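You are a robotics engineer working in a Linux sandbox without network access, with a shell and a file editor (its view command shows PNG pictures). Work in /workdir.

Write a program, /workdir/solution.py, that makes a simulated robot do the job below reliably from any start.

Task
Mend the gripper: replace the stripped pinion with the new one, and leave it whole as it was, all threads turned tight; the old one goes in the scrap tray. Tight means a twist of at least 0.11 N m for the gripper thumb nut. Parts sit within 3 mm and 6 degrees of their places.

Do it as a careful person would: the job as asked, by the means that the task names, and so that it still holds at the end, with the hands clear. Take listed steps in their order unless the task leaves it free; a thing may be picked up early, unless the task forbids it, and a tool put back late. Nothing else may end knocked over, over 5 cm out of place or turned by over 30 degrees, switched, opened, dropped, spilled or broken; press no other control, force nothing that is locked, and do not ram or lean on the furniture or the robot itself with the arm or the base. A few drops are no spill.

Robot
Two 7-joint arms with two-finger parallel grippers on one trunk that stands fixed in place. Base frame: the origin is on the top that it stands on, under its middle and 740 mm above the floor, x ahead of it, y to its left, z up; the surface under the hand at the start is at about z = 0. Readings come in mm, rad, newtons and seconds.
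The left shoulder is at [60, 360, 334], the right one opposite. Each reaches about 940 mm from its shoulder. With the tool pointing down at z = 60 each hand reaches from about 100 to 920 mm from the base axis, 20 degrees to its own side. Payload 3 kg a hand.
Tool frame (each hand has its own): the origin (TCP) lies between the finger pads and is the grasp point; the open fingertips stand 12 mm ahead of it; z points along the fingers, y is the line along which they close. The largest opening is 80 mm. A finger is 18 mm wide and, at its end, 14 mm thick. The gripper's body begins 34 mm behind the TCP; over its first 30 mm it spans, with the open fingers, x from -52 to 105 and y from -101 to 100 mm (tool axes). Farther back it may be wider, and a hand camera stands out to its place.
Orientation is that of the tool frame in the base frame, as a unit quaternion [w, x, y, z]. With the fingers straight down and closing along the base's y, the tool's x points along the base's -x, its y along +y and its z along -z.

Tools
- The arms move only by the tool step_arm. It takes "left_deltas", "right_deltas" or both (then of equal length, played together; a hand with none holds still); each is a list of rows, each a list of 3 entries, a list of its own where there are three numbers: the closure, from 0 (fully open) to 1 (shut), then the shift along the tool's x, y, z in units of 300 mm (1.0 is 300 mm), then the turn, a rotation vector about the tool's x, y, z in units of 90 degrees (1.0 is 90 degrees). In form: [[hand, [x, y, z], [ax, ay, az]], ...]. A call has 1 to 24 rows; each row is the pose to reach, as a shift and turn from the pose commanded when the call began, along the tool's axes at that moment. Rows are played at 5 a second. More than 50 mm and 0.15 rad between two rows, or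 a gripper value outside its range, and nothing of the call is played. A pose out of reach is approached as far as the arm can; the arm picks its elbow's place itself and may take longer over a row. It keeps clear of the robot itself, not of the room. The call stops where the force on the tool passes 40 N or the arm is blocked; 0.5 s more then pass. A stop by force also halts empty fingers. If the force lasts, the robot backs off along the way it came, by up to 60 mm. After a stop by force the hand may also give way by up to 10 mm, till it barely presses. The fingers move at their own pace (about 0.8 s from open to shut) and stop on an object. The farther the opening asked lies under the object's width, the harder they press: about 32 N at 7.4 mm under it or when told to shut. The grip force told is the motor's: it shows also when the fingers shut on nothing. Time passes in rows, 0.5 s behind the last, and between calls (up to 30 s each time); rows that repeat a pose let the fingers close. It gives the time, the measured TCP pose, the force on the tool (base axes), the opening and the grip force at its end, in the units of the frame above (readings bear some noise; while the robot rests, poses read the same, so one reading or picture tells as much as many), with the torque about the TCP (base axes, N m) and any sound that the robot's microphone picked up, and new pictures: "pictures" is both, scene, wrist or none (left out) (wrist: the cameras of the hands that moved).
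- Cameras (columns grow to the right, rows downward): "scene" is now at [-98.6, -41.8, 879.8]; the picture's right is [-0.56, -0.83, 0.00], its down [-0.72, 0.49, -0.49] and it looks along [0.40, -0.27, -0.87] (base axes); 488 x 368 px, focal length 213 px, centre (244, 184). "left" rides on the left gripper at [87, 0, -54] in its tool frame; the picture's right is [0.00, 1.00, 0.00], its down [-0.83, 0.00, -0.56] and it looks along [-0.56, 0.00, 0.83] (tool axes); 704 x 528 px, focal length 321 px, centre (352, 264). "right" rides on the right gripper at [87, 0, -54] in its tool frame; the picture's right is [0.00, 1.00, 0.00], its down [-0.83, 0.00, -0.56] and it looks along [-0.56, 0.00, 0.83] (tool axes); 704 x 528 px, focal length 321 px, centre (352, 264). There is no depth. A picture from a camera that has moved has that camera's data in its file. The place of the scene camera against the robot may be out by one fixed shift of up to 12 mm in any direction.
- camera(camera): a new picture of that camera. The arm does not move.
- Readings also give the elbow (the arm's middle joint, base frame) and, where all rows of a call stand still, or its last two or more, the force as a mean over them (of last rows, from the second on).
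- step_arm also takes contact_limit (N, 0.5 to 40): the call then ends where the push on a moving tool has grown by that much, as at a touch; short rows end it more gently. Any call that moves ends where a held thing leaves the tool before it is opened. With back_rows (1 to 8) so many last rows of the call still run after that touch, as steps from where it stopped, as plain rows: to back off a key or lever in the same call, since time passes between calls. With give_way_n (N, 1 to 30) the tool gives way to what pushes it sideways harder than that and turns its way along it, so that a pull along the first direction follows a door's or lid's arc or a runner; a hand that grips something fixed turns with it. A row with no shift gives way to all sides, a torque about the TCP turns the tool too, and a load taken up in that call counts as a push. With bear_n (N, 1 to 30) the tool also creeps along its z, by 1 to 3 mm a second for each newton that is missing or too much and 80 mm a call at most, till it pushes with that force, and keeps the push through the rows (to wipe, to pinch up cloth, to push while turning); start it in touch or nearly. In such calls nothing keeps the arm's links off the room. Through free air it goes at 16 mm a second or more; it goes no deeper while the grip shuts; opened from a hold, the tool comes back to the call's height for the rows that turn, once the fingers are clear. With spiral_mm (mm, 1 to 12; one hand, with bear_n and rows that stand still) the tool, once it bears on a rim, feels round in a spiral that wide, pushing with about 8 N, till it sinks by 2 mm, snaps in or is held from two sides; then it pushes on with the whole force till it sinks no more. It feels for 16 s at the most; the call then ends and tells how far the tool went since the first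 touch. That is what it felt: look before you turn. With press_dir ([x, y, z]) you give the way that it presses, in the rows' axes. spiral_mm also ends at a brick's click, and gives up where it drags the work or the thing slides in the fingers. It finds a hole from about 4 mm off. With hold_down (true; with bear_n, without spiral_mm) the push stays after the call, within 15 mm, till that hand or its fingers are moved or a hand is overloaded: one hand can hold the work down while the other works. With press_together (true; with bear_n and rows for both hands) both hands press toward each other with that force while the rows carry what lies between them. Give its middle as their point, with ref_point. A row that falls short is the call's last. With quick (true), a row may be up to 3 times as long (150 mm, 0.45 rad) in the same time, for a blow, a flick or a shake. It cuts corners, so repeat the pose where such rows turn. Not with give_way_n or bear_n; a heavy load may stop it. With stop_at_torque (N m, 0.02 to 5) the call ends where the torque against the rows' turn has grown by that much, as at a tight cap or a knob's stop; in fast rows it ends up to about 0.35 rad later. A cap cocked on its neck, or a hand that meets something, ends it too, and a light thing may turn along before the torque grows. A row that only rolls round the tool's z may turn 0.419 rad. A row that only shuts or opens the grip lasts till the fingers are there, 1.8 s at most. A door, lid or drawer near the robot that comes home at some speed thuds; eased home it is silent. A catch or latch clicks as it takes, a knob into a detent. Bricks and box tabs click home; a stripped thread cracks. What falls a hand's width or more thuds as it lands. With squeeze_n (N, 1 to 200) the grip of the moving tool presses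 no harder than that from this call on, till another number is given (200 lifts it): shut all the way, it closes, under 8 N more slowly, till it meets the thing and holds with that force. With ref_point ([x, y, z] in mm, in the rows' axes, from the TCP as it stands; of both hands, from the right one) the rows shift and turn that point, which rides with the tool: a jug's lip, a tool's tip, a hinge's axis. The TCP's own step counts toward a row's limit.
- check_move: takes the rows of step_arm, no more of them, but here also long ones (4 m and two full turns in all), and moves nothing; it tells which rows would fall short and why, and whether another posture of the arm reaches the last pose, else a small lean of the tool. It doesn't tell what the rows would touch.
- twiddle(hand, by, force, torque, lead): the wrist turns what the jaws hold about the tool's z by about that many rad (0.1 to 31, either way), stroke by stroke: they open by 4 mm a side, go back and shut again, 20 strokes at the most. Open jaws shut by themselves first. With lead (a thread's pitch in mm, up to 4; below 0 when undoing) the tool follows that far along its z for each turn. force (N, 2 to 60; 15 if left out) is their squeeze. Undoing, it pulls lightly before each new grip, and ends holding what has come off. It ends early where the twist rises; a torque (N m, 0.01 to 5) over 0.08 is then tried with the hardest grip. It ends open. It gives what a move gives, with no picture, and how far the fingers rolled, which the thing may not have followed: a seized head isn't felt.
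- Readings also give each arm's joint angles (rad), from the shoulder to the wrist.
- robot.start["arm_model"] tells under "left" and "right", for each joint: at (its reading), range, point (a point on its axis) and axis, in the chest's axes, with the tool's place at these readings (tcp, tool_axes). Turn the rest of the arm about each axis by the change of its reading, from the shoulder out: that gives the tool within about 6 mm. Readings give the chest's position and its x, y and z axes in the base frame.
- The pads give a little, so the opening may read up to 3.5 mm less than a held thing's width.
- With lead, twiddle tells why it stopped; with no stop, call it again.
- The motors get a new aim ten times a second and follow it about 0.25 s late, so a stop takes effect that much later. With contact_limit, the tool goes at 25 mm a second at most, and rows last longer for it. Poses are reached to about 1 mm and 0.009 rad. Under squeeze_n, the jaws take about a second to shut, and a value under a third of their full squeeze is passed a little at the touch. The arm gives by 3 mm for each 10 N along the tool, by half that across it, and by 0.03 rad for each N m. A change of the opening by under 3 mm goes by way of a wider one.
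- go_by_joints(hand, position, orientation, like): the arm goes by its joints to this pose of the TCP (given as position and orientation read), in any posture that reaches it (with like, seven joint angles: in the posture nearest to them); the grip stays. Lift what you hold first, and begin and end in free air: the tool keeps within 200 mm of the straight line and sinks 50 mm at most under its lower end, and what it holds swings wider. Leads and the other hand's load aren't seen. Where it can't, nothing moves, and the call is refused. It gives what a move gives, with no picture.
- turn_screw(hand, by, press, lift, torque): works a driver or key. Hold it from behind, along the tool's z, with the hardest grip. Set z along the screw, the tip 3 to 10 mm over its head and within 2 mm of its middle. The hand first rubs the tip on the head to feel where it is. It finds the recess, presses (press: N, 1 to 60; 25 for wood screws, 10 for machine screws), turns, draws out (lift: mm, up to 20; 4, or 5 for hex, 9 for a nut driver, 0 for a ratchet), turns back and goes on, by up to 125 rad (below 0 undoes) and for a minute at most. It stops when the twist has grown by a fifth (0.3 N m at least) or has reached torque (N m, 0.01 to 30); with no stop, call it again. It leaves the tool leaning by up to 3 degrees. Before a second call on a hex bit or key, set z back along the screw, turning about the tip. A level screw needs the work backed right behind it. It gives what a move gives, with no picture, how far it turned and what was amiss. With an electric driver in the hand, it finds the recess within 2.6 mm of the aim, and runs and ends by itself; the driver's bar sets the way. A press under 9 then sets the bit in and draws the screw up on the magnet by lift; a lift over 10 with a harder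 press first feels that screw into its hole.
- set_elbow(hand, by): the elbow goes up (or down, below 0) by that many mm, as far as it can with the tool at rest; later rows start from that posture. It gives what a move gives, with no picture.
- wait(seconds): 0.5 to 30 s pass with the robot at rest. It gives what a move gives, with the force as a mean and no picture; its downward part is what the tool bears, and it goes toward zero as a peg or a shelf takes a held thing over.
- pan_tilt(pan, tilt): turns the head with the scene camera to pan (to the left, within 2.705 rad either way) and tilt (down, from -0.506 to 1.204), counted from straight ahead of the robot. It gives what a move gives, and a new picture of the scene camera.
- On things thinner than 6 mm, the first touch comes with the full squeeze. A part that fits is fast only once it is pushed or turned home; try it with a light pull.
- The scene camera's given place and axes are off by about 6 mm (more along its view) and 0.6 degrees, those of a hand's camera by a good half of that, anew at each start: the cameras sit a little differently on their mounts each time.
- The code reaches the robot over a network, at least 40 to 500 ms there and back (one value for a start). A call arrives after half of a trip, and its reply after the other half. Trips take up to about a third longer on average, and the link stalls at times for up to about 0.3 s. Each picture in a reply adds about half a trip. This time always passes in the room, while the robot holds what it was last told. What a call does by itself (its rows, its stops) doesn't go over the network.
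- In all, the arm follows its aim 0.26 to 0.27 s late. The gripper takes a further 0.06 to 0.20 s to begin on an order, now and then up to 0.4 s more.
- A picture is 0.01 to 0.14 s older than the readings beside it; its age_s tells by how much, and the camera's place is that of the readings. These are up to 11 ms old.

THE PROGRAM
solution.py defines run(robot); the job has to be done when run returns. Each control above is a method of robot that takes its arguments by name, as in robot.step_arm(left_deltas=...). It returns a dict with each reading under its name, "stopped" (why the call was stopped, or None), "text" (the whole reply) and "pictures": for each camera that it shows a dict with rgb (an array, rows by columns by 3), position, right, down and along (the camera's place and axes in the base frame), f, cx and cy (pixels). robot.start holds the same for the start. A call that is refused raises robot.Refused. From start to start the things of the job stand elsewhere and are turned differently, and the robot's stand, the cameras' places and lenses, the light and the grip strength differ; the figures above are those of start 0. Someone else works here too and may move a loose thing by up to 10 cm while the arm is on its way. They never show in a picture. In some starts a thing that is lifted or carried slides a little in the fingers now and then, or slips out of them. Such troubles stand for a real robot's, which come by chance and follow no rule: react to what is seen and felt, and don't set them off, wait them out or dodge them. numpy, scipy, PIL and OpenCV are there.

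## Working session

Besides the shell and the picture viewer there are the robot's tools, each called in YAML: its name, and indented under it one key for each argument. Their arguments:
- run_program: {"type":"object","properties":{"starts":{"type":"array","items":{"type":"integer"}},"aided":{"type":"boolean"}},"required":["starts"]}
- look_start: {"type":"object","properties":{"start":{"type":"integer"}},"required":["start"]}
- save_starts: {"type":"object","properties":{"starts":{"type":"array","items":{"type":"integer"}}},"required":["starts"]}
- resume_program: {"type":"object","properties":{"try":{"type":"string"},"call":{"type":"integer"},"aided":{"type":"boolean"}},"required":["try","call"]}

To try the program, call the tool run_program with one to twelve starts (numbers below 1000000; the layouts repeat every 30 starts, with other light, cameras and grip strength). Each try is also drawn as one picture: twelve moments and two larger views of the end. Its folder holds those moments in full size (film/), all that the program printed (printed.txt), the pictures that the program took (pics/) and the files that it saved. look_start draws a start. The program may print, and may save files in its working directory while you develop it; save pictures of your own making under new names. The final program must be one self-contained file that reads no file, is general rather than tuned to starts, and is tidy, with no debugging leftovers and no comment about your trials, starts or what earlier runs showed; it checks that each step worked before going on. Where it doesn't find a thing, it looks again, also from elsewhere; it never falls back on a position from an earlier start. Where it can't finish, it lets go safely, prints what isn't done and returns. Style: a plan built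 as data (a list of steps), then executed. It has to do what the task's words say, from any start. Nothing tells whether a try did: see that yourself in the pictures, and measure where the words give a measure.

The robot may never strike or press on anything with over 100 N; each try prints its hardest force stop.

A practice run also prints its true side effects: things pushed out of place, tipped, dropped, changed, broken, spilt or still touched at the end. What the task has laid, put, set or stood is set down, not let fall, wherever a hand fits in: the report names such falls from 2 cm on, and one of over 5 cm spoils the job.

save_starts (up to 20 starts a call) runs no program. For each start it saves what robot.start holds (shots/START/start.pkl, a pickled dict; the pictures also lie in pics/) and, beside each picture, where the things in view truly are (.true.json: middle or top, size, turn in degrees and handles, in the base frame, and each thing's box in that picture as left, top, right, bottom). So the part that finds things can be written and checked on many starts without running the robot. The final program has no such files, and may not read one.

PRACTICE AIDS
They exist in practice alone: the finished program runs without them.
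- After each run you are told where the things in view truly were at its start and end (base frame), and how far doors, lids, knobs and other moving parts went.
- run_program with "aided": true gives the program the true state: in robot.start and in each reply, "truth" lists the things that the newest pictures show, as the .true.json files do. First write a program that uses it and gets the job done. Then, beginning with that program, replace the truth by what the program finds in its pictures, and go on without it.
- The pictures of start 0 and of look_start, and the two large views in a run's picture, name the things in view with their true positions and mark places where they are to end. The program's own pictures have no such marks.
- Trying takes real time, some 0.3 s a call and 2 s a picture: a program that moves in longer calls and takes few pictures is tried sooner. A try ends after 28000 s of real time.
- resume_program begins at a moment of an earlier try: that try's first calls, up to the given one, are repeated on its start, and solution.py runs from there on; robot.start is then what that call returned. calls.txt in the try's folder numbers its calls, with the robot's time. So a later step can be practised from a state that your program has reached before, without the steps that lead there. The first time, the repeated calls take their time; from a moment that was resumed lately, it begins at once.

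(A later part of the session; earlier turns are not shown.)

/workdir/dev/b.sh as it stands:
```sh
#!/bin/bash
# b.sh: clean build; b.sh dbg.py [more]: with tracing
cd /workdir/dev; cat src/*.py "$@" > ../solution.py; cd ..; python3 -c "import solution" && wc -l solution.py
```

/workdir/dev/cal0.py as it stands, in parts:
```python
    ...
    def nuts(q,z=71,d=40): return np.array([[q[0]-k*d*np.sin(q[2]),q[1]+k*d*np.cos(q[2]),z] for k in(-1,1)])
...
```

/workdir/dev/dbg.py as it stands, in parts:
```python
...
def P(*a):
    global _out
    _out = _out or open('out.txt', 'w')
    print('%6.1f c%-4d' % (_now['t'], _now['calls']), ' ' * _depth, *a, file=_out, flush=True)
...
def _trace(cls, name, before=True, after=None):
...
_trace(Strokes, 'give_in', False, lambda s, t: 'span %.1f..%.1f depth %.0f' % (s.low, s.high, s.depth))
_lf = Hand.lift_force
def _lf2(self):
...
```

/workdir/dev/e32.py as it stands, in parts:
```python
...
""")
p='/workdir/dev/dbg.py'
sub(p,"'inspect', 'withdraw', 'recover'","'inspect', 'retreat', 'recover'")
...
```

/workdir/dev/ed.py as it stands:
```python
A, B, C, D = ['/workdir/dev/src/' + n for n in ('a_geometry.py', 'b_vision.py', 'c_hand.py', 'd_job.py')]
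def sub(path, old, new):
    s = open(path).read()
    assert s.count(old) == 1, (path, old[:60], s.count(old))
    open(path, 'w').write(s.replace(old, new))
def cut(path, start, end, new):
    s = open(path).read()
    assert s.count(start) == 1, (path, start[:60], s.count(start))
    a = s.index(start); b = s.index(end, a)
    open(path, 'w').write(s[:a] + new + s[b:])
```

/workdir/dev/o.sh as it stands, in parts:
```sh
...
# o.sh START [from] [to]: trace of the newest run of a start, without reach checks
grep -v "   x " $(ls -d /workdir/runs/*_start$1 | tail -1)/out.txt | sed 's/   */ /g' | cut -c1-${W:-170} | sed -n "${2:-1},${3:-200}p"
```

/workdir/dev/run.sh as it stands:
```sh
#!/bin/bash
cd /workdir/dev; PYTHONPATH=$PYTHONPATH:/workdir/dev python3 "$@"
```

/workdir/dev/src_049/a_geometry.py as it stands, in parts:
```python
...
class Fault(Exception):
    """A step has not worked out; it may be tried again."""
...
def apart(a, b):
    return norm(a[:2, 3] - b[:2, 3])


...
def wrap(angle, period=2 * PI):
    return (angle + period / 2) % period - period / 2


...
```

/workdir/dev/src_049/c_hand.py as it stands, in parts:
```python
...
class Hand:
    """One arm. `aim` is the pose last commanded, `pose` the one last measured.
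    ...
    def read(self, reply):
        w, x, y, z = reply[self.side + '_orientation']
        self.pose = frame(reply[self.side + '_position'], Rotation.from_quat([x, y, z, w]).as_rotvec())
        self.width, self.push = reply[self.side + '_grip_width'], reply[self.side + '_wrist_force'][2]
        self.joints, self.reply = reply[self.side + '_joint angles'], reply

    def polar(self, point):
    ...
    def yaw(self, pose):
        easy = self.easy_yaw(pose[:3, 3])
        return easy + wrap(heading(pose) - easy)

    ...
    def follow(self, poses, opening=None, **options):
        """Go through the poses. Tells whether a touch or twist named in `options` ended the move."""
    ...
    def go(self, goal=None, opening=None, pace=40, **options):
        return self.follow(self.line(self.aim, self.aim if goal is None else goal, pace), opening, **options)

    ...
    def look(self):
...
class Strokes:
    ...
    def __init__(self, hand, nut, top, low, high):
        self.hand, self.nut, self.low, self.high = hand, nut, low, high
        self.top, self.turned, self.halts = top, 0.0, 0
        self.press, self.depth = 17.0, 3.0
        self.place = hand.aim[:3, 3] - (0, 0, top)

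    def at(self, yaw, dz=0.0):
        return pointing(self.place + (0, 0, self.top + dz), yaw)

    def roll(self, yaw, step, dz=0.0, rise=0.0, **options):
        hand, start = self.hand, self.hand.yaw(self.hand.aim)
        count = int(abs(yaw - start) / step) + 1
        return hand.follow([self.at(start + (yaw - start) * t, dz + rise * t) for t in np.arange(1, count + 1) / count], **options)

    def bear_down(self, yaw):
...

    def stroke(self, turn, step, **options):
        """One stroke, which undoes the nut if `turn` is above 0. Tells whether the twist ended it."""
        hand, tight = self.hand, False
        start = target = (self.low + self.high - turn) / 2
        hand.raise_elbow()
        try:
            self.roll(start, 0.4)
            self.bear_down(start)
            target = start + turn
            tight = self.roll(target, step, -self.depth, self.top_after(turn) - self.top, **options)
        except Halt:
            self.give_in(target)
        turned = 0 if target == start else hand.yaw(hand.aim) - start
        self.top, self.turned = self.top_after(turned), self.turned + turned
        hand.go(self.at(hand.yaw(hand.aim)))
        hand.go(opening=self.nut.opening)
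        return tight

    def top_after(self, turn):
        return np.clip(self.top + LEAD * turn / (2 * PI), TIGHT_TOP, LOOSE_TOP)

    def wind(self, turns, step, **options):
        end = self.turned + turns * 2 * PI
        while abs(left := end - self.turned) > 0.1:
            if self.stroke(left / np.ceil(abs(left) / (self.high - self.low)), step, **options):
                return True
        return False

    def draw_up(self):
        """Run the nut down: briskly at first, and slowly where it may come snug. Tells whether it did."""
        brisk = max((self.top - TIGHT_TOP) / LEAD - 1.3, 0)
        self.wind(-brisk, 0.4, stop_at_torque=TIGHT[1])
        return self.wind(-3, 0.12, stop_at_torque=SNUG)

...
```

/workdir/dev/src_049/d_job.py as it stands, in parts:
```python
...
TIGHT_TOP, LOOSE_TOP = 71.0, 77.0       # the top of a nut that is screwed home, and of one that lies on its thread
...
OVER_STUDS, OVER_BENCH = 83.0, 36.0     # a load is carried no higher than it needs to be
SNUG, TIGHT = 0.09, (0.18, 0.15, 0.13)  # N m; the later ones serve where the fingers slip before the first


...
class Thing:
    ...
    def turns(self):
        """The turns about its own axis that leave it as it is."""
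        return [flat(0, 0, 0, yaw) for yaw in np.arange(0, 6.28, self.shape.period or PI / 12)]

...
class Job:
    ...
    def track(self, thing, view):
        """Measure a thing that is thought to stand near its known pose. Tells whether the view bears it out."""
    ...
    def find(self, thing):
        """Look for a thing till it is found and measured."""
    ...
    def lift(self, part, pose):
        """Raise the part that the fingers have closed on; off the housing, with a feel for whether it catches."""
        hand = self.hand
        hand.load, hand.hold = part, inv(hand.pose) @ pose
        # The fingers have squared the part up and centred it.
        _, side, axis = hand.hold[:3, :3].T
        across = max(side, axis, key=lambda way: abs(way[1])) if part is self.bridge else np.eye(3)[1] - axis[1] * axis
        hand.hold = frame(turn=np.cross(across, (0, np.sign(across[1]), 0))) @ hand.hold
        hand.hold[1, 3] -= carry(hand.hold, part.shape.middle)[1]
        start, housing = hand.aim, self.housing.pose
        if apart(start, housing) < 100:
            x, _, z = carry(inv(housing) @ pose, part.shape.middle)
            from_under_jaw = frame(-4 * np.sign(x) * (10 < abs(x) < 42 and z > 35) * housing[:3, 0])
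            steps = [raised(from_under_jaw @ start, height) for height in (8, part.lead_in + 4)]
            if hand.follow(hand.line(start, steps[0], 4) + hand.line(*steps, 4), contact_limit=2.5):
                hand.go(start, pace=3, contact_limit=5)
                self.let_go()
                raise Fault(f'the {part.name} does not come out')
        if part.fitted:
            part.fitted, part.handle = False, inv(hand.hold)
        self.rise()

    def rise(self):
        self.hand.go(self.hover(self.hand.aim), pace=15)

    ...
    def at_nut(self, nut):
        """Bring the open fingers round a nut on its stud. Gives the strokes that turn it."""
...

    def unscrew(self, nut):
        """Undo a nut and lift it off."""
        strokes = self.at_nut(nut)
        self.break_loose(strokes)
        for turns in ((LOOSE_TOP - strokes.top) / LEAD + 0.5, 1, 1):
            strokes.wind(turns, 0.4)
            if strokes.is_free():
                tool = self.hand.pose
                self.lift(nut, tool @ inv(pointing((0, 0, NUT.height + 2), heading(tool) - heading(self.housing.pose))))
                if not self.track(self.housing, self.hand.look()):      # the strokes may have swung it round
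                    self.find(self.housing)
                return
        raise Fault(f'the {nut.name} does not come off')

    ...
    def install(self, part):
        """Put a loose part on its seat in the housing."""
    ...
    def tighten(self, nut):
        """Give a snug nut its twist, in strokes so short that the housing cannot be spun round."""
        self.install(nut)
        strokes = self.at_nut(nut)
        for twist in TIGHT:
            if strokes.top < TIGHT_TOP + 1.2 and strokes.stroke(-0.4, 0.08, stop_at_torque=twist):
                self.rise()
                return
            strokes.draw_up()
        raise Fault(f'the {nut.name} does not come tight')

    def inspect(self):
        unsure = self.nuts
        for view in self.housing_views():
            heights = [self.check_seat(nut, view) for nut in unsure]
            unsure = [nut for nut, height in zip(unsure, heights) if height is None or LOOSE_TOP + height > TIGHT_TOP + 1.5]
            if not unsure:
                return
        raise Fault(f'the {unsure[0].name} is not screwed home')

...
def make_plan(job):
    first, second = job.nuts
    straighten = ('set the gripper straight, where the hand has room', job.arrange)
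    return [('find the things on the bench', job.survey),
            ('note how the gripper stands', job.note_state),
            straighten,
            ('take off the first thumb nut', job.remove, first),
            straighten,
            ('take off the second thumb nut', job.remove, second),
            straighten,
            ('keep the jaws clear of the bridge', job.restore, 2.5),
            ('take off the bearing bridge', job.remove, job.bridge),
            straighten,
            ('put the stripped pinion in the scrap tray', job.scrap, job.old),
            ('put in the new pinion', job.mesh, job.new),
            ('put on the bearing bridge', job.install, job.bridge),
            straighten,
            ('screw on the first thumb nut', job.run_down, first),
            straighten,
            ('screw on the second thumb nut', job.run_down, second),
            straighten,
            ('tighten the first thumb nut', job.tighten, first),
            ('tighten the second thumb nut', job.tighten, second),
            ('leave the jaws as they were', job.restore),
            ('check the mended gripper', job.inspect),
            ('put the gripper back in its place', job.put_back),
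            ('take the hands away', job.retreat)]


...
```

run_program:
  starts: [1300,1625,1295,1501]
  aided: true

```text
start 1300: the program ran to its end; ended at 146 s after 121 calls; force stops 0; side effects: none; picture: runs/050_start1300/film.png
truly, at the start (base frame, mm): gripper housing middle [329.0, 56.0, 33.0], turned -73.0 degrees; gripper jaw middle [325.0, 41.0, 65.0], turned -73.0 degrees; gripper jaw middle [333.0, 71.0, 65.0], turned 107.0 degrees; pinion middle [197.0, 106.0, 12.0], turned -105.0 degrees; bearing bridge middle [329.0, 56.0, 51.0], turned -73.0 degrees; gripper thumb nut middle [367.0, 68.0, 63.0], turned -73.0 degrees; grip scrap tray top [292.0, -160.0, 4.0], turned -57.0 degrees; gripper leaflet middle [547.0, 37.0, 133.0], turned -86.0 degrees; scrap tray middle [292.0, -160.0, 12.0], turned -57.0 degrees; pinion board middle [296.0, 337.0, 7.0], turned -79.0 degrees
truly, at the end (base frame, mm): gripper housing middle [306.0, 8.0, 33.0], turned -155.0 degrees; gripper jaw middle [290.0, 9.0, 65.0], turned -156.0 degrees; gripper jaw middle [321.0, 6.0, 65.0], turned 24.0 degrees; pinion middle [197.0, 106.0, 12.0], turned -105.0 degrees; bearing bridge middle [306.0, 8.0, 51.0], turned -155.0 degrees; gripper thumb nut middle [289.0, 45.0, 63.0], turned -176.0 degrees; gripper thumb nut middle [322.0, -28.0, 63.0], turned -155.0 degrees; stripped pinion middle [306.0, 8.0, 48.0], turned -155.0 degrees; grip scrap tray top [292.0, -160.0, 4.0], turned -57.0 degrees; scrap tray middle [292.0, -160.0, 12.0], turned -57.0 degrees; gripper leaflet middle [547.0, 37.0, 133.0], turned -86.0 degrees; pinion board middle [296.0, 337.0, 7.0], turned -79.0 degrees
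The gripper is mended, and the stripped pinion is in the scrap tray.

start 1625: the program ran to its end; ended at 179 s after 128 calls; force stops 0; side effects: none; picture: runs/050_start1625/film.png
truly, at the start (base frame, mm): gripper housing middle [281.0, 36.0, 33.0], turned -87.0 degrees; gripper jaw middle [274.0, 22.0, 65.0], turned -87.0 degrees; gripper jaw middle [288.0, 50.0, 65.0], turned 93.0 degrees; pinion middle [451.0, 9.0, 12.0], turned 89.0 degrees; bearing bridge middle [281.0, 36.0, 51.0], turned -87.0 degrees; grip scrap tray top [295.0, -174.0, 4.0], turned -60.0 degrees; gripper leaflet middle [599.0, 38.0, 133.0], turned -92.0 degrees; pinion board middle [407.0, 287.0, 7.0], turned -103.0 degrees; scrap tray middle [295.0, -174.0, 12.0], turned -60.0 degrees
truly, at the end (base frame, mm): gripper housing middle [249.0, -4.0, 33.0], turned -166.0 degrees; gripper jaw middle [233.0, 0.0, 65.0], turned -167.0 degrees; gripper jaw middle [263.0, -9.0, 65.0], turned 14.0 degrees; pinion middle [451.0, 9.0, 12.0], turned 89.0 degrees; bearing bridge middle [249.0, -4.0, 51.0], turned -166.0 degrees; gripper thumb nut middle [239.0, 35.0, 63.0], turned 168.0 degrees; gripper thumb nut middle [258.0, -43.0, 63.0], turned -166.0 degrees; stripped pinion middle [249.0, -4.0, 48.0], turned -164.0 degrees; grip scrap tray top [295.0, -174.0, 4.0], turned -60.0 degrees; scrap tray middle [295.0, -174.0, 12.0], turned -60.0 degrees; pinion board middle [407.0, 287.0, 7.0], turned -103.0 degrees; gripper leaflet middle [599.0, 38.0, 133.0], turned -92.0 degrees
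The gripper is mended, and the stripped pinion is in the scrap tray.

start 1295: the program ran to its end; ended at 172 s after 132 calls; force stops 0; side effects: none; picture: runs/050_start1295/film.png
truly, at the start (base frame, mm): gripper housing middle [281.0, 36.0, 33.0], turned -87.0 degrees; gripper jaw middle [274.0, 22.0, 65.0], turned -87.0 degrees; gripper jaw middle [288.0, 50.0, 65.0], turned 93.0 degrees; pinion middle [451.0, 9.0, 12.0], turned 89.0 degrees; bearing bridge middle [281.0, 36.0, 51.0], turned -87.0 degrees; gripper thumb nut middle [241.0, 34.0, 63.0], turned -87.0 degrees; gripper thumb nut middle [321.0, 38.0, 63.0], turned -87.0 degrees; grip scrap tray top [295.0, -174.0, 4.0], turned -60.0 degrees; gripper leaflet middle [599.0, 38.0, 133.0], turned -92.0 degrees; pinion board middle [407.0, 287.0, 7.0], turned -103.0 degrees; scrap tray middle [295.0, -174.0, 12.0], turned -60.0 degrees
truly, at the end (base frame, mm): gripper housing middle [244.0, -5.0, 33.0], turned -173.0 degrees; gripper jaw middle [230.0, 2.0, 65.0], turned -173.0 degrees; gripper jaw middle [258.0, -12.0, 65.0], turned 6.0 degrees; pinion middle [451.0, 9.0, 12.0], turned 89.0 degrees; bearing bridge middle [244.0, -5.0, 51.0], turned -173.0 degrees; gripper thumb nut middle [240.0, 35.0, 63.0], turned 160.0 degrees; gripper thumb nut middle [249.0, -45.0, 63.0], turned -173.0 degrees; stripped pinion middle [244.0, -5.0, 48.0], turned -173.0 degrees; grip scrap tray top [295.0, -174.0, 4.0], turned -60.0 degrees; scrap tray middle [295.0, -174.0, 12.0], turned -60.0 degrees; pinion board middle [407.0, 287.0, 7.0], turned -103.0 degrees; gripper leaflet middle [599.0, 38.0, 133.0], turned -92.0 degrees
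The gripper is mended, and the stripped pinion is in the scrap tray.

start 1501: the program ran to its end; ended at 194 s after 156 calls; force stops 0; side effects: none; picture: runs/050_start1501/film.png
truly, at the start (base frame, mm): gripper housing middle [302.0, -53.0, 33.0], turned -117.0 degrees; gripper jaw middle [288.0, -62.0, 65.0], turned -117.0 degrees; gripper jaw middle [315.0, -45.0, 65.0], turned 63.0 degrees; pinion middle [140.0, -175.0, 12.0], turned 50.0 degrees; bearing bridge middle [302.0, -53.0, 51.0], turned -117.0 degrees; gripper thumb nut middle [337.0, -72.0, 63.0], turned -117.0 degrees; stripped pinion middle [302.0, -53.0, 48.0], turned -117.0 degrees; grip scrap tray top [262.0, -230.0, 4.0], turned -164.0 degrees; gripper leaflet middle [493.0, -269.0, 133.0], turned -90.0 degrees; scrap tray middle [262.0, -230.0, 12.0], turned -164.0 degrees; pinion board middle [290.0, 132.0, 7.0], turned -110.0 degrees
truly, at the end (base frame, mm): gripper housing middle [219.0, -54.0, 33.0], turned 164.0 degrees; gripper jaw middle [207.0, -43.0, 65.0], turned 163.0 degrees; gripper jaw middle [230.0, -66.0, 65.0], turned -16.0 degrees; pinion middle [140.0, -175.0, 12.0], turned 50.0 degrees; bearing bridge middle [219.0, -54.0, 51.0], turned 164.0 degrees; gripper thumb nut middle [230.0, -16.0, 63.0], turned 140.0 degrees; gripper thumb nut middle [208.0, -93.0, 63.0], turned 164.0 degrees; stripped pinion middle [219.0, -55.0, 48.0], turned 164.0 degrees; grip scrap tray top [262.0, -230.0, 4.0], turned -164.0 degrees; pinion board middle [290.0, 132.0, 7.0], turned -110.0 degrees; scrap tray middle [262.0, -230.0, 12.0], turned -164.0 degrees; gripper leaflet middle [493.0, -269.0, 133.0], turned -90.0 degrees
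The gripper is mended, and the stripped pinion is in the scrap tray.
```

```bash
cd /workdir/dev; for s in 1300 1625 1295 1501; do echo == $s; grep " X " ../runs/050_start$s/out.txt | sed 's/   */ /g; s/.* X //' | tr -d "'," ; done
```

```text
== 1300
truth [(hous -73.0) (thum -73.0)]
press 17 step 0.08 depth 6.0 grip 23.3 [(-0.02 15) (0.01 11) (0.12 8) (0.03 11) (0.17 9)] [(hous -73.0) (thum -88.0)]
press 8 step 0.08 depth 2.0 grip 20.6 [(0.0 6) (0.18 7) (0.09 2) (0.03 2) (0.03 2)] [(hous -97.0) (thum -115.0)]
press 12 step 0.08 depth 3.0 grip 21.2 [(0.07 10) (0.06 7) (0.05 8) (0.06 8) (0.08 8)] [(hous -123.0) (thum -142.0)]
press 22 step 0.08 depth 7.0 grip 21.6 [(0.07 14) (0.06 10) (0.1 12) (0.14 11) (0.14 12)] [(hous -139.0) (thum -159.0)]
press 17 step 0.16 depth 6.0 grip 22.6 [(-0.07 15) (-0.05 10) (0.12 8) (0.19 10) (0.07 6)] [(hous -155.0) (thum -176.0)]
== 1625
truth [(hous -87.0) (thum -87.0)]
press 17 step 0.08 depth 6.0 grip 20.7 [(-0.01 17) (0.02 17) (0.12 15) (0.17 12) (0.24 16)] [(hous -87.0) (thum -110.0)]
press 8 step 0.08 depth 2.0 grip 20.0 [(0.09 6) (0.1 4) (0.11 4) (0.05 4) (0.01 4)] [(hous -113.0) (thum -136.0)]
press 12 step 0.08 depth 5.0 grip 21.4 [(0.04 13) (0.15 11) (0.05 6) (0.1 9) (0.11 10)] [(hous -120.0) (thum -144.0)]
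press 22 step 0.08 depth 7.0 grip 20.0 [(0.02 17) (0.19 14) (0.14 14) (0.25 12) (0.2 12)] [(hous -145.0) (thum -171.0)]
press 17 step 0.16 depth 5.0 grip 19.4 [(0.1 14) (0.08 12) (0.06 8) (0.06 8) (0.23 10)] [(hous -166.0) (thum 168.0)]
== 1295
truth [(hous -87.0) (thum -87.0)]
press 17 step 0.08 depth 5.0 grip 28.2 [(0.01 16) (0.05 14) (0.12 12) (0.15 11) (0.13 13)] [(hous -89.0) (thum -111.0)]
press 8 step 0.08 depth 1.0 grip 26.9 [(-0.06 5) (0.04 4) (0.06 0) (0.04 5) (-0.01 1)] [(hous -117.0) (thum -139.0)]
press 12 step 0.08 depth 4.0 grip 26.8 [(0.03 13) (0.2 13) (0.12 11) (0.09 12) (0.16 10)] [(hous -139.0) (thum -164.0)]
press 22 step 0.08 depth 7.0 grip 27.0 [(0.05 21) (0.13 14) (0.12 11) (0.07 11) (0.12 14)] [(hous -150.0) (thum -175.0)]
press 17 step 0.16 depth 6.0 grip 26.4 [(0.04 16) (0.2 12) (0.17 13) (0.14 12) (0.16 14)] [(hous -173.0) (thum 160.0)]
== 1501
truth [(hous -117.0) (thum -117.0)]
press 17 step 0.08 depth 6.0 grip 24.1 [(0.01 15) (0.03 13) (0.13 13) (0.17 13) (0.14 14)] [(hous -122.0) (thum -143.0)]
press 8 step 0.08 depth 2.0 grip 24.2 [(0.07 6) (0.03 6) (0.13 7) (0.08 6) (0.08 6)] [(hous -148.0) (thum -169.0)]
press 12 step 0.08 depth 4.0 grip 24.3 [(-0.06 11) (0.13 10) (0.02 8) (0.05 9) (0.1 8)] [(hous -163.0) (thum 176.0)]
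press 22 step 0.08 depth 7.0 grip 21.8 [(0.03 17) (0.18 15) (0.12 15) (0.11 14) (0.25 15)] [(hous 174.0) (thum 150.0)]
press 17 step 0.16 depth 5.0 grip 21.7 [(0.05 16) (0.06 12) (0.2 11) (0.11 9) (0.02 6)] [(hous 164.0) (thum 140.0)]
```

```bash
cd /workdir/dev; cat > x8.py <<'E'

# ======== practice: how much twist can be had
ATTEMPTS = 1
def _rel(job):
    job.hand.look(); T = _now['truth']
    h = [t['yaw'] for t in T if t['name'] == 'gripper housing']
    n = [t['yaw'] for t in T if t['name'] == 'gripper thumb nut' and norm(np.array(t['centre'][:2]) - job.hand.pose[:2, 3]) < 15]
    return 'nut %d housing %d' % (wrap(h[0] - n[0], 360), h[0]) if h and n else '?'
def _undo(s):
    s.press, s.depth = 17, 3.0
    s.stroke(0.9, 0.1)
def _push(s, turn, step, ramp, opening, press, **options):
    hand = s.hand; start = (s.low + s.high - turn) / 2
    s.roll(start, 0.4); s.press, s.depth = press, 3.0; s.bear_down(start)
    if opening is not None: hand.go(opening=opening)
    f0, g = hand.push, hand.reply[hand.side + '_grip_force']
    stop = s.roll(start + turn, step, -s.depth, -ramp, **options)
    r = hand.reply; out = 'F %.0f..%.0f grip %.0f T %.2f z %.1f stop %s' % (f0, hand.push, g, r[hand.side + '_ft_torque'][2], hand.pose[2, 3], stop)
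    hand.aim = hand.pose; hand.go(opening=31); hand.go(s.at(hand.yaw(hand.aim)))
    return out
def _probe(job):
    hand = job.hand; s = job.at_nut(job.nuts[0]); side = hand.side
    P('X start', _rel(job))
    start = (s.low + s.high) / 2 + 0.25
    s.roll(start, 0.4); s.bear_down(start); out = []
    for k in range(1, 25):
        hand.follow([s.at(start - 0.02 * k, -s.depth - 0.08 * k)]); out.append(hand.reply[side + '_ft_torque'][2])
    P('X ramp', np.round(np.reshape(out, (6, 4)).mean(1) * 100), 'F', hand.push, 'sd %.3f' % (np.diff(out).std() / 1.41))
    hand.aim = hand.pose; hand.go(opening=31); hand.go(s.at(hand.yaw(hand.aim)))
    P('X after ramp', _rel(job))
    _undo(s); P('X undone', _rel(job))
    s.draw_up(); P('X snug', _rel(job))
    t = s.stroke(-0.4, 0.08, stop_at_torque=0.18); P('X now', t, _rel(job))
    for name, a, k in (('shut', (0, 0, 17), {}), ('ramp2', (2, None, 17), {}), ('ramp3+shut', (3, 0, 17), {}), ('bear15', (0, None, 14), dict(bear_n=15))):
        _undo(s); s.draw_up(); before = _rel(job)
        try: out = _push(s, -0.4, 0.08, *a, stop_at_torque=0.3, **k)
        except Exception as e: out = str(e)[:80]; hand.aim = hand.pose; hand.go(opening=31); hand.go(s.at(hand.yaw(hand.aim)))
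        P('X', name, before, '->', _rel(job), out)
    job.rise()
def _make_plan(job):
    return [('find the things on the bench', job.survey), ('note', job.note_state), ('arrange', job.arrange), ('probe', _probe, job)]
E
./b.sh dbg.py x8.py
```

```text
1968 solution.py
```

run_program:
  starts: [1300,1625,1295]
  aided: true

```text
start 1300: the program ran to its end; ended at 293 s after 223 calls; force stops 0; side effects: none; picture: runs/051_start1300/film.png
truly, at the start (base frame, mm): gripper housing middle [329.0, 56.0, 33.0], turned -73.0 degrees; gripper jaw middle [325.0, 41.0, 65.0], turned -73.0 degrees; gripper jaw middle [333.0, 71.0, 65.0], turned 107.0 degrees; pinion middle [197.0, 106.0, 12.0], turned -105.0 degrees; bearing bridge middle [329.0, 56.0, 51.0], turned -73.0 degrees; gripper thumb nut middle [367.0, 68.0, 63.0], turned -73.0 degrees; grip scrap tray top [292.0, -160.0, 4.0], turned -57.0 degrees; gripper leaflet middle [547.0, 37.0, 133.0], turned -86.0 degrees; scrap tray middle [292.0, -160.0, 12.0], turned -57.0 degrees; pinion board middle [296.0, 337.0, 7.0], turned -79.0 degrees
truly, at the end (base frame, mm): gripper housing middle [330.0, 45.0, 33.0], turned -91.0 degrees; gripper jaw middle [323.0, 33.0, 65.0], turned -92.0 degrees; gripper jaw middle [339.0, 57.0, 65.0], turned 89.0 degrees; pinion middle [185.0, 102.0, 12.0], turned -133.0 degrees; bearing bridge middle [330.0, 45.0, 51.0], turned -91.0 degrees; gripper thumb nut middle [290.0, 46.0, 63.0], turned -112.0 degrees; gripper thumb nut middle [370.0, 44.0, 63.0], turned -91.0 degrees; stripped pinion middle [331.0, 45.0, 48.0], turned -95.0 degrees; grip scrap tray top [292.0, -160.0, 4.0], turned -57.0 degrees; scrap tray middle [292.0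, -160.0, 12.0], turned -57.0 degrees; gripper leaflet middle [547.0, 37.0, 133.0], turned -86.0 degrees; pinion board middle [296.0, 337.0, 7.0], turned -79.0 degrees
The gripper is mended, and the stripped pinion is in the scrap tray.

start 1625: the program ran to its end; ended at 314 s after 214 calls; force stops 0; side effects: none; picture: runs/051_start1625/film.png
truly, at the start (base frame, mm): gripper housing middle [281.0, 36.0, 33.0], turned -87.0 degrees; gripper jaw middle [274.0, 22.0, 65.0], turned -87.0 degrees; gripper jaw middle [288.0, 50.0, 65.0], turned 93.0 degrees; pinion middle [451.0, 9.0, 12.0], turned 89.0 degrees; bearing bridge middle [281.0, 36.0, 51.0], turned -87.0 degrees; grip scrap tray top [295.0, -174.0, 4.0], turned -60.0 degrees; gripper leaflet middle [599.0, 38.0, 133.0], turned -92.0 degrees; pinion board middle [407.0, 287.0, 7.0], turned -103.0 degrees; scrap tray middle [295.0, -174.0, 12.0], turned -60.0 degrees
truly, at the end (base frame, mm): gripper housing middle [241.0, 73.0, 33.0], turned -1.0 degrees; gripper jaw middle [255.0, 65.0, 65.0], turned -2.0 degrees; gripper jaw middle [229.0, 81.0, 65.0], turned 179.0 degrees; pinion middle [451.0, 9.0, 12.0], turned 89.0 degrees; bearing bridge middle [241.0, 73.0, 51.0], turned -1.0 degrees; gripper thumb nut middle [240.0, 33.0, 63.0], turned 13.0 degrees; gripper thumb nut middle [242.0, 113.0, 63.0], turned -1.0 degrees; stripped pinion middle [241.0, 73.0, 48.0], turned -1.0 degrees; grip scrap tray top [295.0, -174.0, 4.0], turned -60.0 degrees; scrap tray middle [295.0, -174.0, 12.0], turned -60.0 degrees; pinion board middle [407.0, 287.0, 7.0], turned -103.0 degrees; gripper leaflet middle [599.0, 38.0, 133.0], turned -92.0 degrees
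The gripper is mended, and the stripped pinion is in the scrap tray.

start 1295: the program ran to its end; ended at 303 s after 212 calls; force stops 1, the hardest at 40 N; side effects: none; picture: runs/051_start1295/film.png
truly, at the start (base frame, mm): gripper housing middle [281.0, 36.0, 33.0], turned -87.0 degrees; gripper jaw middle [274.0, 22.0, 65.0], turned -87.0 degrees; gripper jaw middle [288.0, 50.0, 65.0], turned 93.0 degrees; pinion middle [451.0, 9.0, 12.0], turned 89.0 degrees; bearing bridge middle [281.0, 36.0, 51.0], turned -87.0 degrees; gripper thumb nut middle [241.0, 34.0, 63.0], turned -87.0 degrees; gripper thumb nut middle [321.0, 38.0, 63.0], turned -87.0 degrees; grip scrap tray top [295.0, -174.0, 4.0], turned -60.0 degrees; gripper leaflet middle [599.0, 38.0, 133.0], turned -92.0 degrees; pinion board middle [407.0, 287.0, 7.0], turned -103.0 degrees; scrap tray middle [295.0, -174.0, 12.0], turned -60.0 degrees
truly, at the end (base frame, mm): gripper housing middle [209.0, 59.0, 33.0], turned 52.0 degrees; gripper jaw middle [223.0, 64.0, 65.0], turned 52.0 degrees; gripper jaw middle [196.0, 55.0, 65.0], turned -128.0 degrees; pinion middle [451.0, 9.0, 12.0], turned 89.0 degrees; bearing bridge middle [209.0, 59.0, 51.0], turned 52.0 degrees; gripper thumb nut middle [241.0, 35.0, 63.0], turned 38.0 degrees; gripper thumb nut middle [178.0, 84.0, 63.0], turned 52.0 degrees; stripped pinion middle [210.0, 59.0, 48.0], turned 49.0 degrees; grip scrap tray top [295.0, -174.0, 4.0], turned -60.0 degrees; scrap tray middle [295.0, -174.0, 12.0], turned -60.0 degrees; pinion board middle [407.0, 287.0, 7.0], turned -103.0 degrees; gripper leaflet middle [599.0, 38.0, 133.0], turned -92.0 degrees
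The gripper is mended, and the stripped pinion is in the scrap tray.
```

```bash
cd /workdir/dev; for s in 1300 1625 1295; do echo == $s; grep " X \|FAULT" ../runs/051_start$s/out.txt | sed 's/   */ /g; s/.* X //' | tr -d "'," ; done
```

```text
== 1300
start nut 0 housing -73
ramp [ 2. 2. 2. 4. 9. 13.] F 14.6 sd 0.036
after ramp nut 15 housing -73
undone nut 14 housing -27
snug nut 15 housing -28
now True nut 18 housing -29
shut nut 10 housing -26 -> nut 20 housing -32 F 15..10 grip 20 T 0.14 z 71.3 stop False
ramp2 nut 21 housing 6 -> nut 22 housing -2 F 15..14 grip 22 T 0.16 z 70.8 stop False
ramp3+shut nut 23 housing 38 -> nut 23 housing 29 F 13..14 grip 23 T 0.14 z 70.9 stop False
bear15 nut 18 housing -84 -> nut 21 housing -91 F 15..14 grip 22 T 0.20 z 70.9 stop False
== 1625
start nut 0 housing -87
ramp [ 2. 8. 8. 14. 16. 15.] F 15.6 sd 0.044
after ramp nut 20 housing -89
undone nut 20 housing -39
snug nut 24 housing -36
now True nut 24 housing -41
shut nut 16 housing -2 -> nut 19 housing -12 F 14..12 grip 20 T 0.11 z 70.7 stop False
ramp2 nut 8 housing -8 -> nut 16 housing -9 F 14..14 grip 20 T 0.06 z 70.8 stop False
ramp3+shut nut -18 housing -4 -> nut 4 housing -5 F 14..18 grip 20 T 0.06 z 70.6 stop False
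bear15 nut -39 housing -1 -> nut -14 housing -1 F 11..15 grip 21 T 0.02 z 72.3 stop False
== 1295
start nut 0 housing -87
ramp [ 5. 4. 8. 10. 15. 20.] F 17.5 sd 0.031
after ramp nut 22 housing -87
undone nut 21 housing -42
snug nut 21 housing -41
now True nut 21 housing -41
shut nut 4 housing -19 -> nut 23 housing -22 F 17..14 grip 27 T 0.19 z 73.6 stop False
ramp2 nut 9 housing 9 -> nut 24 housing 7 F 16..16 grip 28 T 0.19 z 72.1 stop False
ramp3+shut nut 18 housing 47 -> nut 24 housing 47 F 16..2 grip 28 T 0.03 z 72.5 stop True
bear15 nut 4 housing 52 -> nut 14 housing 52 F 13..12 grip 28 T 0.03 z 71.9 stop False
```

```bash
cd /workdir/dev; cat > e51.py <<'E'
from ed import *
sub(C,'''        self.joints, self.reply = reply[self.side + '_joint angles'], reply
''','''        self.twist, self.joints, self.reply = reply[self.side + '_ft_torque'][2], reply[self.side + '_joint angles'], reply
''')
sub(C,'''        self.top, self.turned, self.halts = top, 0.0, 0
''','''        self.top, self.turned, self.halts, self.twists = top, 0.0, 0, []
''')
sub(C,'''        return hand.follow([self.at(start + (yaw - start) * t, dz + rise * t) for t in np.arange(1, count + 1) / count], **options)
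''','''        shares = np.arange(1, count + 1) / count
        return hand.follow([self.at(start + (yaw - start) * t, dz + rise * t) for t in shares], **options)
''')
sub(C,'''    def stroke(self, turn, step, **options):
        """One stroke, which undoes the nut if `turn` is above 0. Tells whether the twist ended it."""
''','''    def mean_twist(self, count):
        """Over the last so many steps, for single readings scatter widely."""
        return sum(self.twists[-count:]) / count

    def wring(self, target):
        """Turn step by step, keeping up the press and reading the twist, till the nut is tight. Tells whether it is."""
        hand, yaw, depth = self.hand, self.hand.yaw(self.hand.aim), self.depth
        while yaw > target:
            yaw = max(yaw - (0.1 if len(self.twists) > 8 and self.mean_twist(3) < SNUG / 2 else 0.03), target)
            if hand.push < self.press - 2 and hand.pose[2, 3] > TIGHT_TOP - 2 and depth < 10:
                depth += 0.4
            hand.follow([self.at(yaw, -depth)])
            self.twists.append(hand.twist)
            if any(self.mean_twist(count) > twist for count, twist in TIGHT):
                return True
            if self.mean_twist(40) > SNUG:
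                raise Fault(f'the {self.nut.name} slips before it is tight')
        return False

    def stroke(self, turn, step=None, **options):
        """One stroke, which undoes the nut if `turn` is above 0; with no `step` it wrings. Tells whether the twist ended it."""
''')
sub(C,'''            tight = self.roll(target, step, -self.depth, self.top_after(turn) - self.top, **options)
''','''            rise = self.top_after(turn) - self.top
            tight = self.roll(target, step, -self.depth, rise, **options) if step else self.wring(target)
''')
sub(C,'''    def wind(self, turns, step, **options):''','''    def wind(self, turns, step=None, **options):''')
sub(C,'''stop_at_torque=TIGHT[1])''','''stop_at_torque=JAMMED)''')
sub(D,'''SNUG, TIGHT = 0.09, (0.18, 0.15, 0.13)  # N m; the later ones serve where the fingers slip before the first
''','''SNUG, JAMMED = 0.09, 0.15               # the twists in N m that end a slow and a brisk stroke
TIGHT = ((8, 0.16), (20, 0.135))        # a nut is tight where the mean of so many readings of its twist passes that
''')
sub(D,'''                if not self.track(self.housing, self.hand.look()):      # the strokes may have swung it round
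                    self.find(self.housing)
                return
''','''                self.follow_swing(nut)
                return
''')
sub(D,'''    def unscrew(self, nut):''','''    def follow_swing(self, nut):
        """Measure the housing anew, for the strokes may have swung it round the nut's stud."""
        housing, stud = self.housing, self.housing.pose @ nut.seat
        if not self.track(housing, self.hand.look()):
            self.find(housing)
        housing.pose = min((housing.pose @ turn for turn in housing.turns()), key=lambda pose: apart(pose @ nut.seat, stud))

    def unscrew(self, nut):''')
sub(D,'''        self.rise()
        if not snug:
''','''        self.rise()
        self.follow_swing(nut)
        if not snug:
''')
cut(D,'''        """Give a snug nut its twist''','''    def inspect''','''        """Give a snug nut its twist."""
        self.install(nut)
        strokes = self.at_nut(nut)
        if strokes.top > TIGHT_TOP + 1.2:
            strokes.draw_up()
        tight = strokes.wind(-2.5)
        self.rise()
        self.follow_swing(nut)
        if not tight:
            raise Fault(f'the {nut.name} does not come tight')

''')
sub(D,'''            ('tighten the second thumb nut',''','''            straighten,
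            ('tighten the second thumb nut',''')
E
./run.sh e51.py
python3 - <<'E'
p='/workdir/dev/dbg.py'; s=open(p).read()
s=s.replace("_lf = Hand.lift_force","_trace(Strokes, 'wring', False, lambda s, t: 'n%d F%.0f z%.1f grip%.0f %s' % (len(s.twists), s.hand.push, s.hand.pose[2, 3], s.hand.reply[s.hand.side + '_grip_force'], [round(100 * t) for t in s.twists[-24:]]))\n_lf = Hand.lift_force")
open(p,'w').write(s)
E
cat > x9.py <<'E'

# ======== practice: tightening alone
def _rel(job, nut):
    job.hand.look(); T = _now['truth']; stud = (job.housing.pose @ nut.seat)[:2, 3]
    h = [t['yaw'] for t in T if t['name'] == 'gripper housing']
    n = [t['yaw'] for t in T if t['name'] == 'gripper thumb nut' and norm(np.array(t['centre'][:2]) - stud) < 15]
    P('X', nut.name, 'nut %d housing %d' % (wrap(h[0] - n[0], 360), h[0]) if h and n else '?')
def _loosen(job, nut, turns):
    s = job.at_nut(nut); hand = job.hand
    z = []
    for _ in range(16): hand.follow([hand.aim]); z.append(hand.twist)
    P('X zero %.3f sd %.3f' % (np.mean(z), np.std(z)))
    s.wind(turns, 0.4); job.rise(); job.follow_swing(nut); _rel(job, nut)
def _make_plan(job):
    a, b = job.nuts; arrange = ('arrange', job.arrange)
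    return [('find the things on the bench', job.survey), ('note', job.note_state), arrange,
            ('loosen', _loosen, job, a, 0.7), ('tighten', job.tighten, a), ('rel', _rel, job, a), arrange,
            ('loosen', _loosen, job, b, 0.45), ('run down', job.run_down, b), ('rel', _rel, job, b), arrange, ('tighten', job.tighten, b), ('rel', _rel, job, b), ('back', job.put_back)]
E
./b.sh dbg.py x9.py
```

```text
1977 solution.py
```

run_program:
  starts: [1300,1625,1295,1501]
  aided: true

```text
start 1300: the program ran to its end; ended at 401 s after 399 calls; force stops 0; side effects: none; picture: runs/052_start1300/film.png
truly, at the start (base frame, mm): gripper housing middle [329.0, 56.0, 33.0], turned -73.0 degrees; gripper jaw middle [325.0, 41.0, 65.0], turned -73.0 degrees; gripper jaw middle [333.0, 71.0, 65.0], turned 107.0 degrees; pinion middle [197.0, 106.0, 12.0], turned -105.0 degrees; bearing bridge middle [329.0, 56.0, 51.0], turned -73.0 degrees; gripper thumb nut middle [367.0, 68.0, 63.0], turned -73.0 degrees; grip scrap tray top [292.0, -160.0, 4.0], turned -57.0 degrees; gripper leaflet middle [547.0, 37.0, 133.0], turned -86.0 degrees; scrap tray middle [292.0, -160.0, 12.0], turned -57.0 degrees; pinion board middle [296.0, 337.0, 7.0], turned -79.0 degrees
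truly, at the end (base frame, mm): gripper housing middle [329.0, 55.0, 33.0], turned -73.0 degrees; gripper jaw middle [326.0, 40.0, 65.0], turned -73.0 degrees; gripper jaw middle [333.0, 70.0, 65.0], turned 107.0 degrees; pinion middle [197.0, 106.0, 12.0], turned -105.0 degrees; bearing bridge middle [329.0, 55.0, 51.0], turned -73.0 degrees; gripper thumb nut middle [291.0, 44.0, 63.0], turned -96.0 degrees; gripper thumb nut middle [367.0, 67.0, 63.0], turned -97.0 degrees; stripped pinion middle [329.0, 55.0, 48.0], turned -73.0 degrees; grip scrap tray top [292.0, -160.0, 4.0], turned -57.0 degrees; gripper leaflet middle [547.0, 37.0, 133.0], turned -86.0 degrees; scrap tray middle [292.0, -160.0, 12.0], turned -57.0 degrees; pinion board middle [296.0, 337.0, 7.0], turned -79.0 degrees
The gripper is mended, and the stripped pinion is in the scrap tray.

start 1625: the program ran to its end; ended at 485 s after 413 calls; force stops 0; side effects: none; picture: runs/052_start1625/film.png
truly, at the start (base frame, mm): gripper housing middle [281.0, 36.0, 33.0], turned -87.0 degrees; gripper jaw middle [274.0, 22.0, 65.0], turned -87.0 degrees; gripper jaw middle [288.0, 50.0, 65.0], turned 93.0 degrees; pinion middle [451.0, 9.0, 12.0], turned 89.0 degrees; bearing bridge middle [281.0, 36.0, 51.0], turned -87.0 degrees; grip scrap tray top [295.0, -174.0, 4.0], turned -60.0 degrees; gripper leaflet middle [599.0, 38.0, 133.0], turned -92.0 degrees; pinion board middle [407.0, 287.0, 7.0], turned -103.0 degrees; scrap tray middle [295.0, -174.0, 12.0], turned -60.0 degrees
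truly, at the end (base frame, mm): gripper housing middle [282.0, 35.0, 33.0], turned -86.0 degrees; gripper jaw middle [275.0, 23.0, 65.0], turned -87.0 degrees; gripper jaw middle [289.0, 48.0, 65.0], turned 93.0 degrees; pinion middle [451.0, 9.0, 12.0], turned 89.0 degrees; bearing bridge middle [282.0, 35.0, 51.0], turned -87.0 degrees; gripper thumb nut middle [242.0, 32.0, 63.0], turned -110.0 degrees; gripper thumb nut middle [322.0, 37.0, 63.0], turned -110.0 degrees; stripped pinion middle [282.0, 35.0, 48.0], turned -93.0 degrees; grip scrap tray top [295.0, -174.0, 4.0], turned -60.0 degrees; scrap tray middle [295.0, -174.0, 12.0], turned -60.0 degrees; pinion board middle [407.0, 287.0, 7.0], turned -103.0 degrees; gripper leaflet middle [599.0, 38.0, 133.0], turned -92.0 degrees
The gripper is mended, and the stripped pinion is in the scrap tray.

start 1295: the program ran to its end; ended at 441 s after 398 calls; force stops 0; side effects: none; picture: runs/052_start1295/film.png
truly, at the start (base frame, mm): gripper housing middle [281.0, 36.0, 33.0], turned -87.0 degrees; gripper jaw middle [274.0, 22.0, 65.0], turned -87.0 degrees; gripper jaw middle [288.0, 50.0, 65.0], turned 93.0 degrees; pinion middle [451.0, 9.0, 12.0], turned 89.0 degrees; bearing bridge middle [281.0, 36.0, 51.0], turned -87.0 degrees; gripper thumb nut middle [241.0, 34.0, 63.0], turned -87.0 degrees; gripper thumb nut middle [321.0, 38.0, 63.0], turned -87.0 degrees; grip scrap tray top [295.0, -174.0, 4.0], turned -60.0 degrees; gripper leaflet middle [599.0, 38.0, 133.0], turned -92.0 degrees; pinion board middle [407.0, 287.0, 7.0], turned -103.0 degrees; scrap tray middle [295.0, -174.0, 12.0], turned -60.0 degrees
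truly, at the end (base frame, mm): gripper housing middle [281.0, 35.0, 33.0], turned -87.0 degrees; gripper jaw middle [274.0, 21.0, 65.0], turned -87.0 degrees; gripper jaw middle [288.0, 49.0, 65.0], turned 92.0 degrees; pinion middle [451.0, 9.0, 12.0], turned 89.0 degrees; bearing bridge middle [281.0, 35.0, 51.0], turned -87.0 degrees; gripper thumb nut middle [241.0, 33.0, 63.0], turned -112.0 degrees; gripper thumb nut middle [321.0, 37.0, 63.0], turned -114.0 degrees; stripped pinion middle [281.0, 35.0, 48.0], turned -88.0 degrees; grip scrap tray top [295.0, -174.0, 4.0], turned -60.0 degrees; scrap tray middle [295.0, -174.0, 12.0], turned -60.0 degrees; pinion board middle [407.0, 287.0, 7.0], turned -103.0 degrees; gripper leaflet middle [599.0, 38.0, 133.0], turned -92.0 degrees
The gripper is mended, and the stripped pinion is in the scrap tray.

start 1501: the program ran to its end; ended at 472 s after 442 calls; force stops 0; side effects: none; picture: runs/052_start1501/film.png
truly, at the start (base frame, mm): gripper housing middle [302.0, -53.0, 33.0], turned -117.0 degrees; gripper jaw middle [288.0, -62.0, 65.0], turned -117.0 degrees; gripper jaw middle [315.0, -45.0, 65.0], turned 63.0 degrees; pinion middle [140.0, -175.0, 12.0], turned 50.0 degrees; bearing bridge middle [302.0, -53.0, 51.0], turned -117.0 degrees; gripper thumb nut middle [337.0, -72.0, 63.0], turned -117.0 degrees; stripped pinion middle [302.0, -53.0, 48.0], turned -117.0 degrees; grip scrap tray top [262.0, -230.0, 4.0], turned -164.0 degrees; gripper leaflet middle [493.0, -269.0, 133.0], turned -90.0 degrees; scrap tray middle [262.0, -230.0, 12.0], turned -164.0 degrees; pinion board middle [290.0, 132.0, 7.0], turned -110.0 degrees
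truly, at the end (base frame, mm): gripper housing middle [302.0, -54.0, 33.0], turned -118.0 degrees; gripper jaw middle [289.0, -60.0, 65.0], turned -118.0 degrees; gripper jaw middle [315.0, -45.0, 65.0], turned 62.0 degrees; pinion middle [140.0, -175.0, 12.0], turned 50.0 degrees; bearing bridge middle [302.0, -54.0, 51.0], turned -118.0 degrees; gripper thumb nut middle [266.0, -35.0, 63.0], turned -143.0 degrees; gripper thumb nut middle [337.0, -72.0, 63.0], turned -141.0 degrees; stripped pinion middle [301.0, -53.0, 48.0], turned -119.0 degrees; grip scrap tray top [262.0, -230.0, 4.0], turned -164.0 degrees; scrap tray middle [262.0, -230.0, 12.0], turned -164.0 degrees; pinion board middle [290.0, 132.0, 7.0], turned -110.0 degrees; gripper leaflet middle [493.0, -269.0, 133.0], turned -90.0 degrees
The gripper is mended, and the stripped pinion is in the scrap tray.
```

```bash
cd /workdir/dev; for s in 1300 1625 1295 1501; do echo == $s; grep " X \|FAULT\|wring\|give_in\|END" ../runs/052_start$s/out.txt | sed 's/   */ /g; s/.* X //; s/thumb nut //' | tr -d "'," ; done
```

```text
== 1300
zero 0.014 sd 0.014
first nut 117 housing -73
 182.0 c171 wring 1.07 -> False n38 F16 z70.9 grip26 [4 -2 -1 1 0 -3 2 -1 -1 1 -1 -1 0 -2 -4 1 -2 -2 2 4 -2 -4 2 0]
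 214.9 c200 wring 1.07 -> True n63 F18 z70.6 grip21 [-1 2 -3 0 3 1 5 -1 5 7 10 13 10 16 16 16 17 16 16 16 13 18 14 26]
first nut 23 housing -80
zero -0.002 sd 0.017
second nut -164 housing -80
second nut 9 housing -79
 360.5 c362 wring -0.65 -> True n17 F16 z70.7 grip26 [-5 7 5 5 3 13 15 13 10 15 11 17 18 16 19 20 22]
second nut 25 housing -84
 401.2 c399 END drift (-0.8 0.2 0.0 y0.3 t0)
== 1625
zero 0.011 sd 0.015
first nut 110 housing -87
 215.3 c174 wring 1.16 -> False n38 F18 z70.6 grip20 [-3 0 -1 -5 0 -4 1 2 0 0 -2 -1 -1 3 2 -3 0 2 -2 0 -3 3 -2 -2]
 255.1 c205 wring 1.16 -> True n65 F17 z70.5 grip24 [-4 6 0 -1 -2 1 -3 0 1 4 6 8 6 13 9 8 11 11 14 11 19 25 19 22]
first nut 23 housing -90
zero 0.006 sd 0.022
second nut -154 housing -90
second nut 13 housing -87
 439.2 c376 wring -0.59 -> True n20 F18 z70.6 grip24 [11 7 12 14 14 14 15 15 12 20 15 10 12 16 11 12 5 26 21 16]
second nut 24 housing -91
 484.9 c413 END drift (-1.3 -0.6 0.0 y0.4 t0)
== 1295
zero 0.006 sd 0.023
first nut 108 housing -86
 204.1 c174 wring 1.15 -> False n38 F17 z71.1 grip32 [-1 1 0 4 -2 2 3 -1 0 -5 -1 0 2 1 -2 0 3 4 -3 1 3 -1 3 4]
 245.5 c208 wring 1.15 -> True n68 F17 z70.9 grip27 [2 0 -1 2 1 1 3 13 3 5 8 11 6 14 10 8 16 11 14 18 24 15 19 20]
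first nut 25 housing -89
zero -0.001 sd 0.023
second nut -160 housing -89
second nut 13 housing -86
 407.3 c371 wring -0.60 -> True n22 F14 z70.7 grip32 [9 10 14 16 11 4 9 12 14 12 4 10 10 -6 12 19 22 16 25 17 20 27]
second nut 26 housing -92
 440.2 c398 END drift (-1.5 0.4 0.0 y-0.1 t0)
== 1501
zero -0.004 sd 0.015
first nut 108 housing -117
 232.9 c211 wring -2.69 -> False n38 F19 z71.1 grip22 [-2 0 -3 2 0 -2 1 -1 2 2 -4 -3 4 -2 -1 4 3 -1 1 -2 -1 1 -3 -4]
 271.4 c244 wring -2.69 -> True n66 F18 z70.8 grip27 [2 3 -5 2 2 5 -1 3 5 7 13 9 10 16 13 9 12 17 16 18 26 15 13 21]
first nut 26 housing -125
zero -0.002 sd 0.022
second nut -161 housing -124
second nut 7 housing -121
 433.6 c406 wring -2.61 -> True n14 F15 z70.9 grip24 [7 9 12 12 15 17 14 12 19 8 18 22 18 18]
second nut 23 housing -125
 472.1 c442 END drift (-0.3 -0.3 0.0 y-0.2 t0)
```

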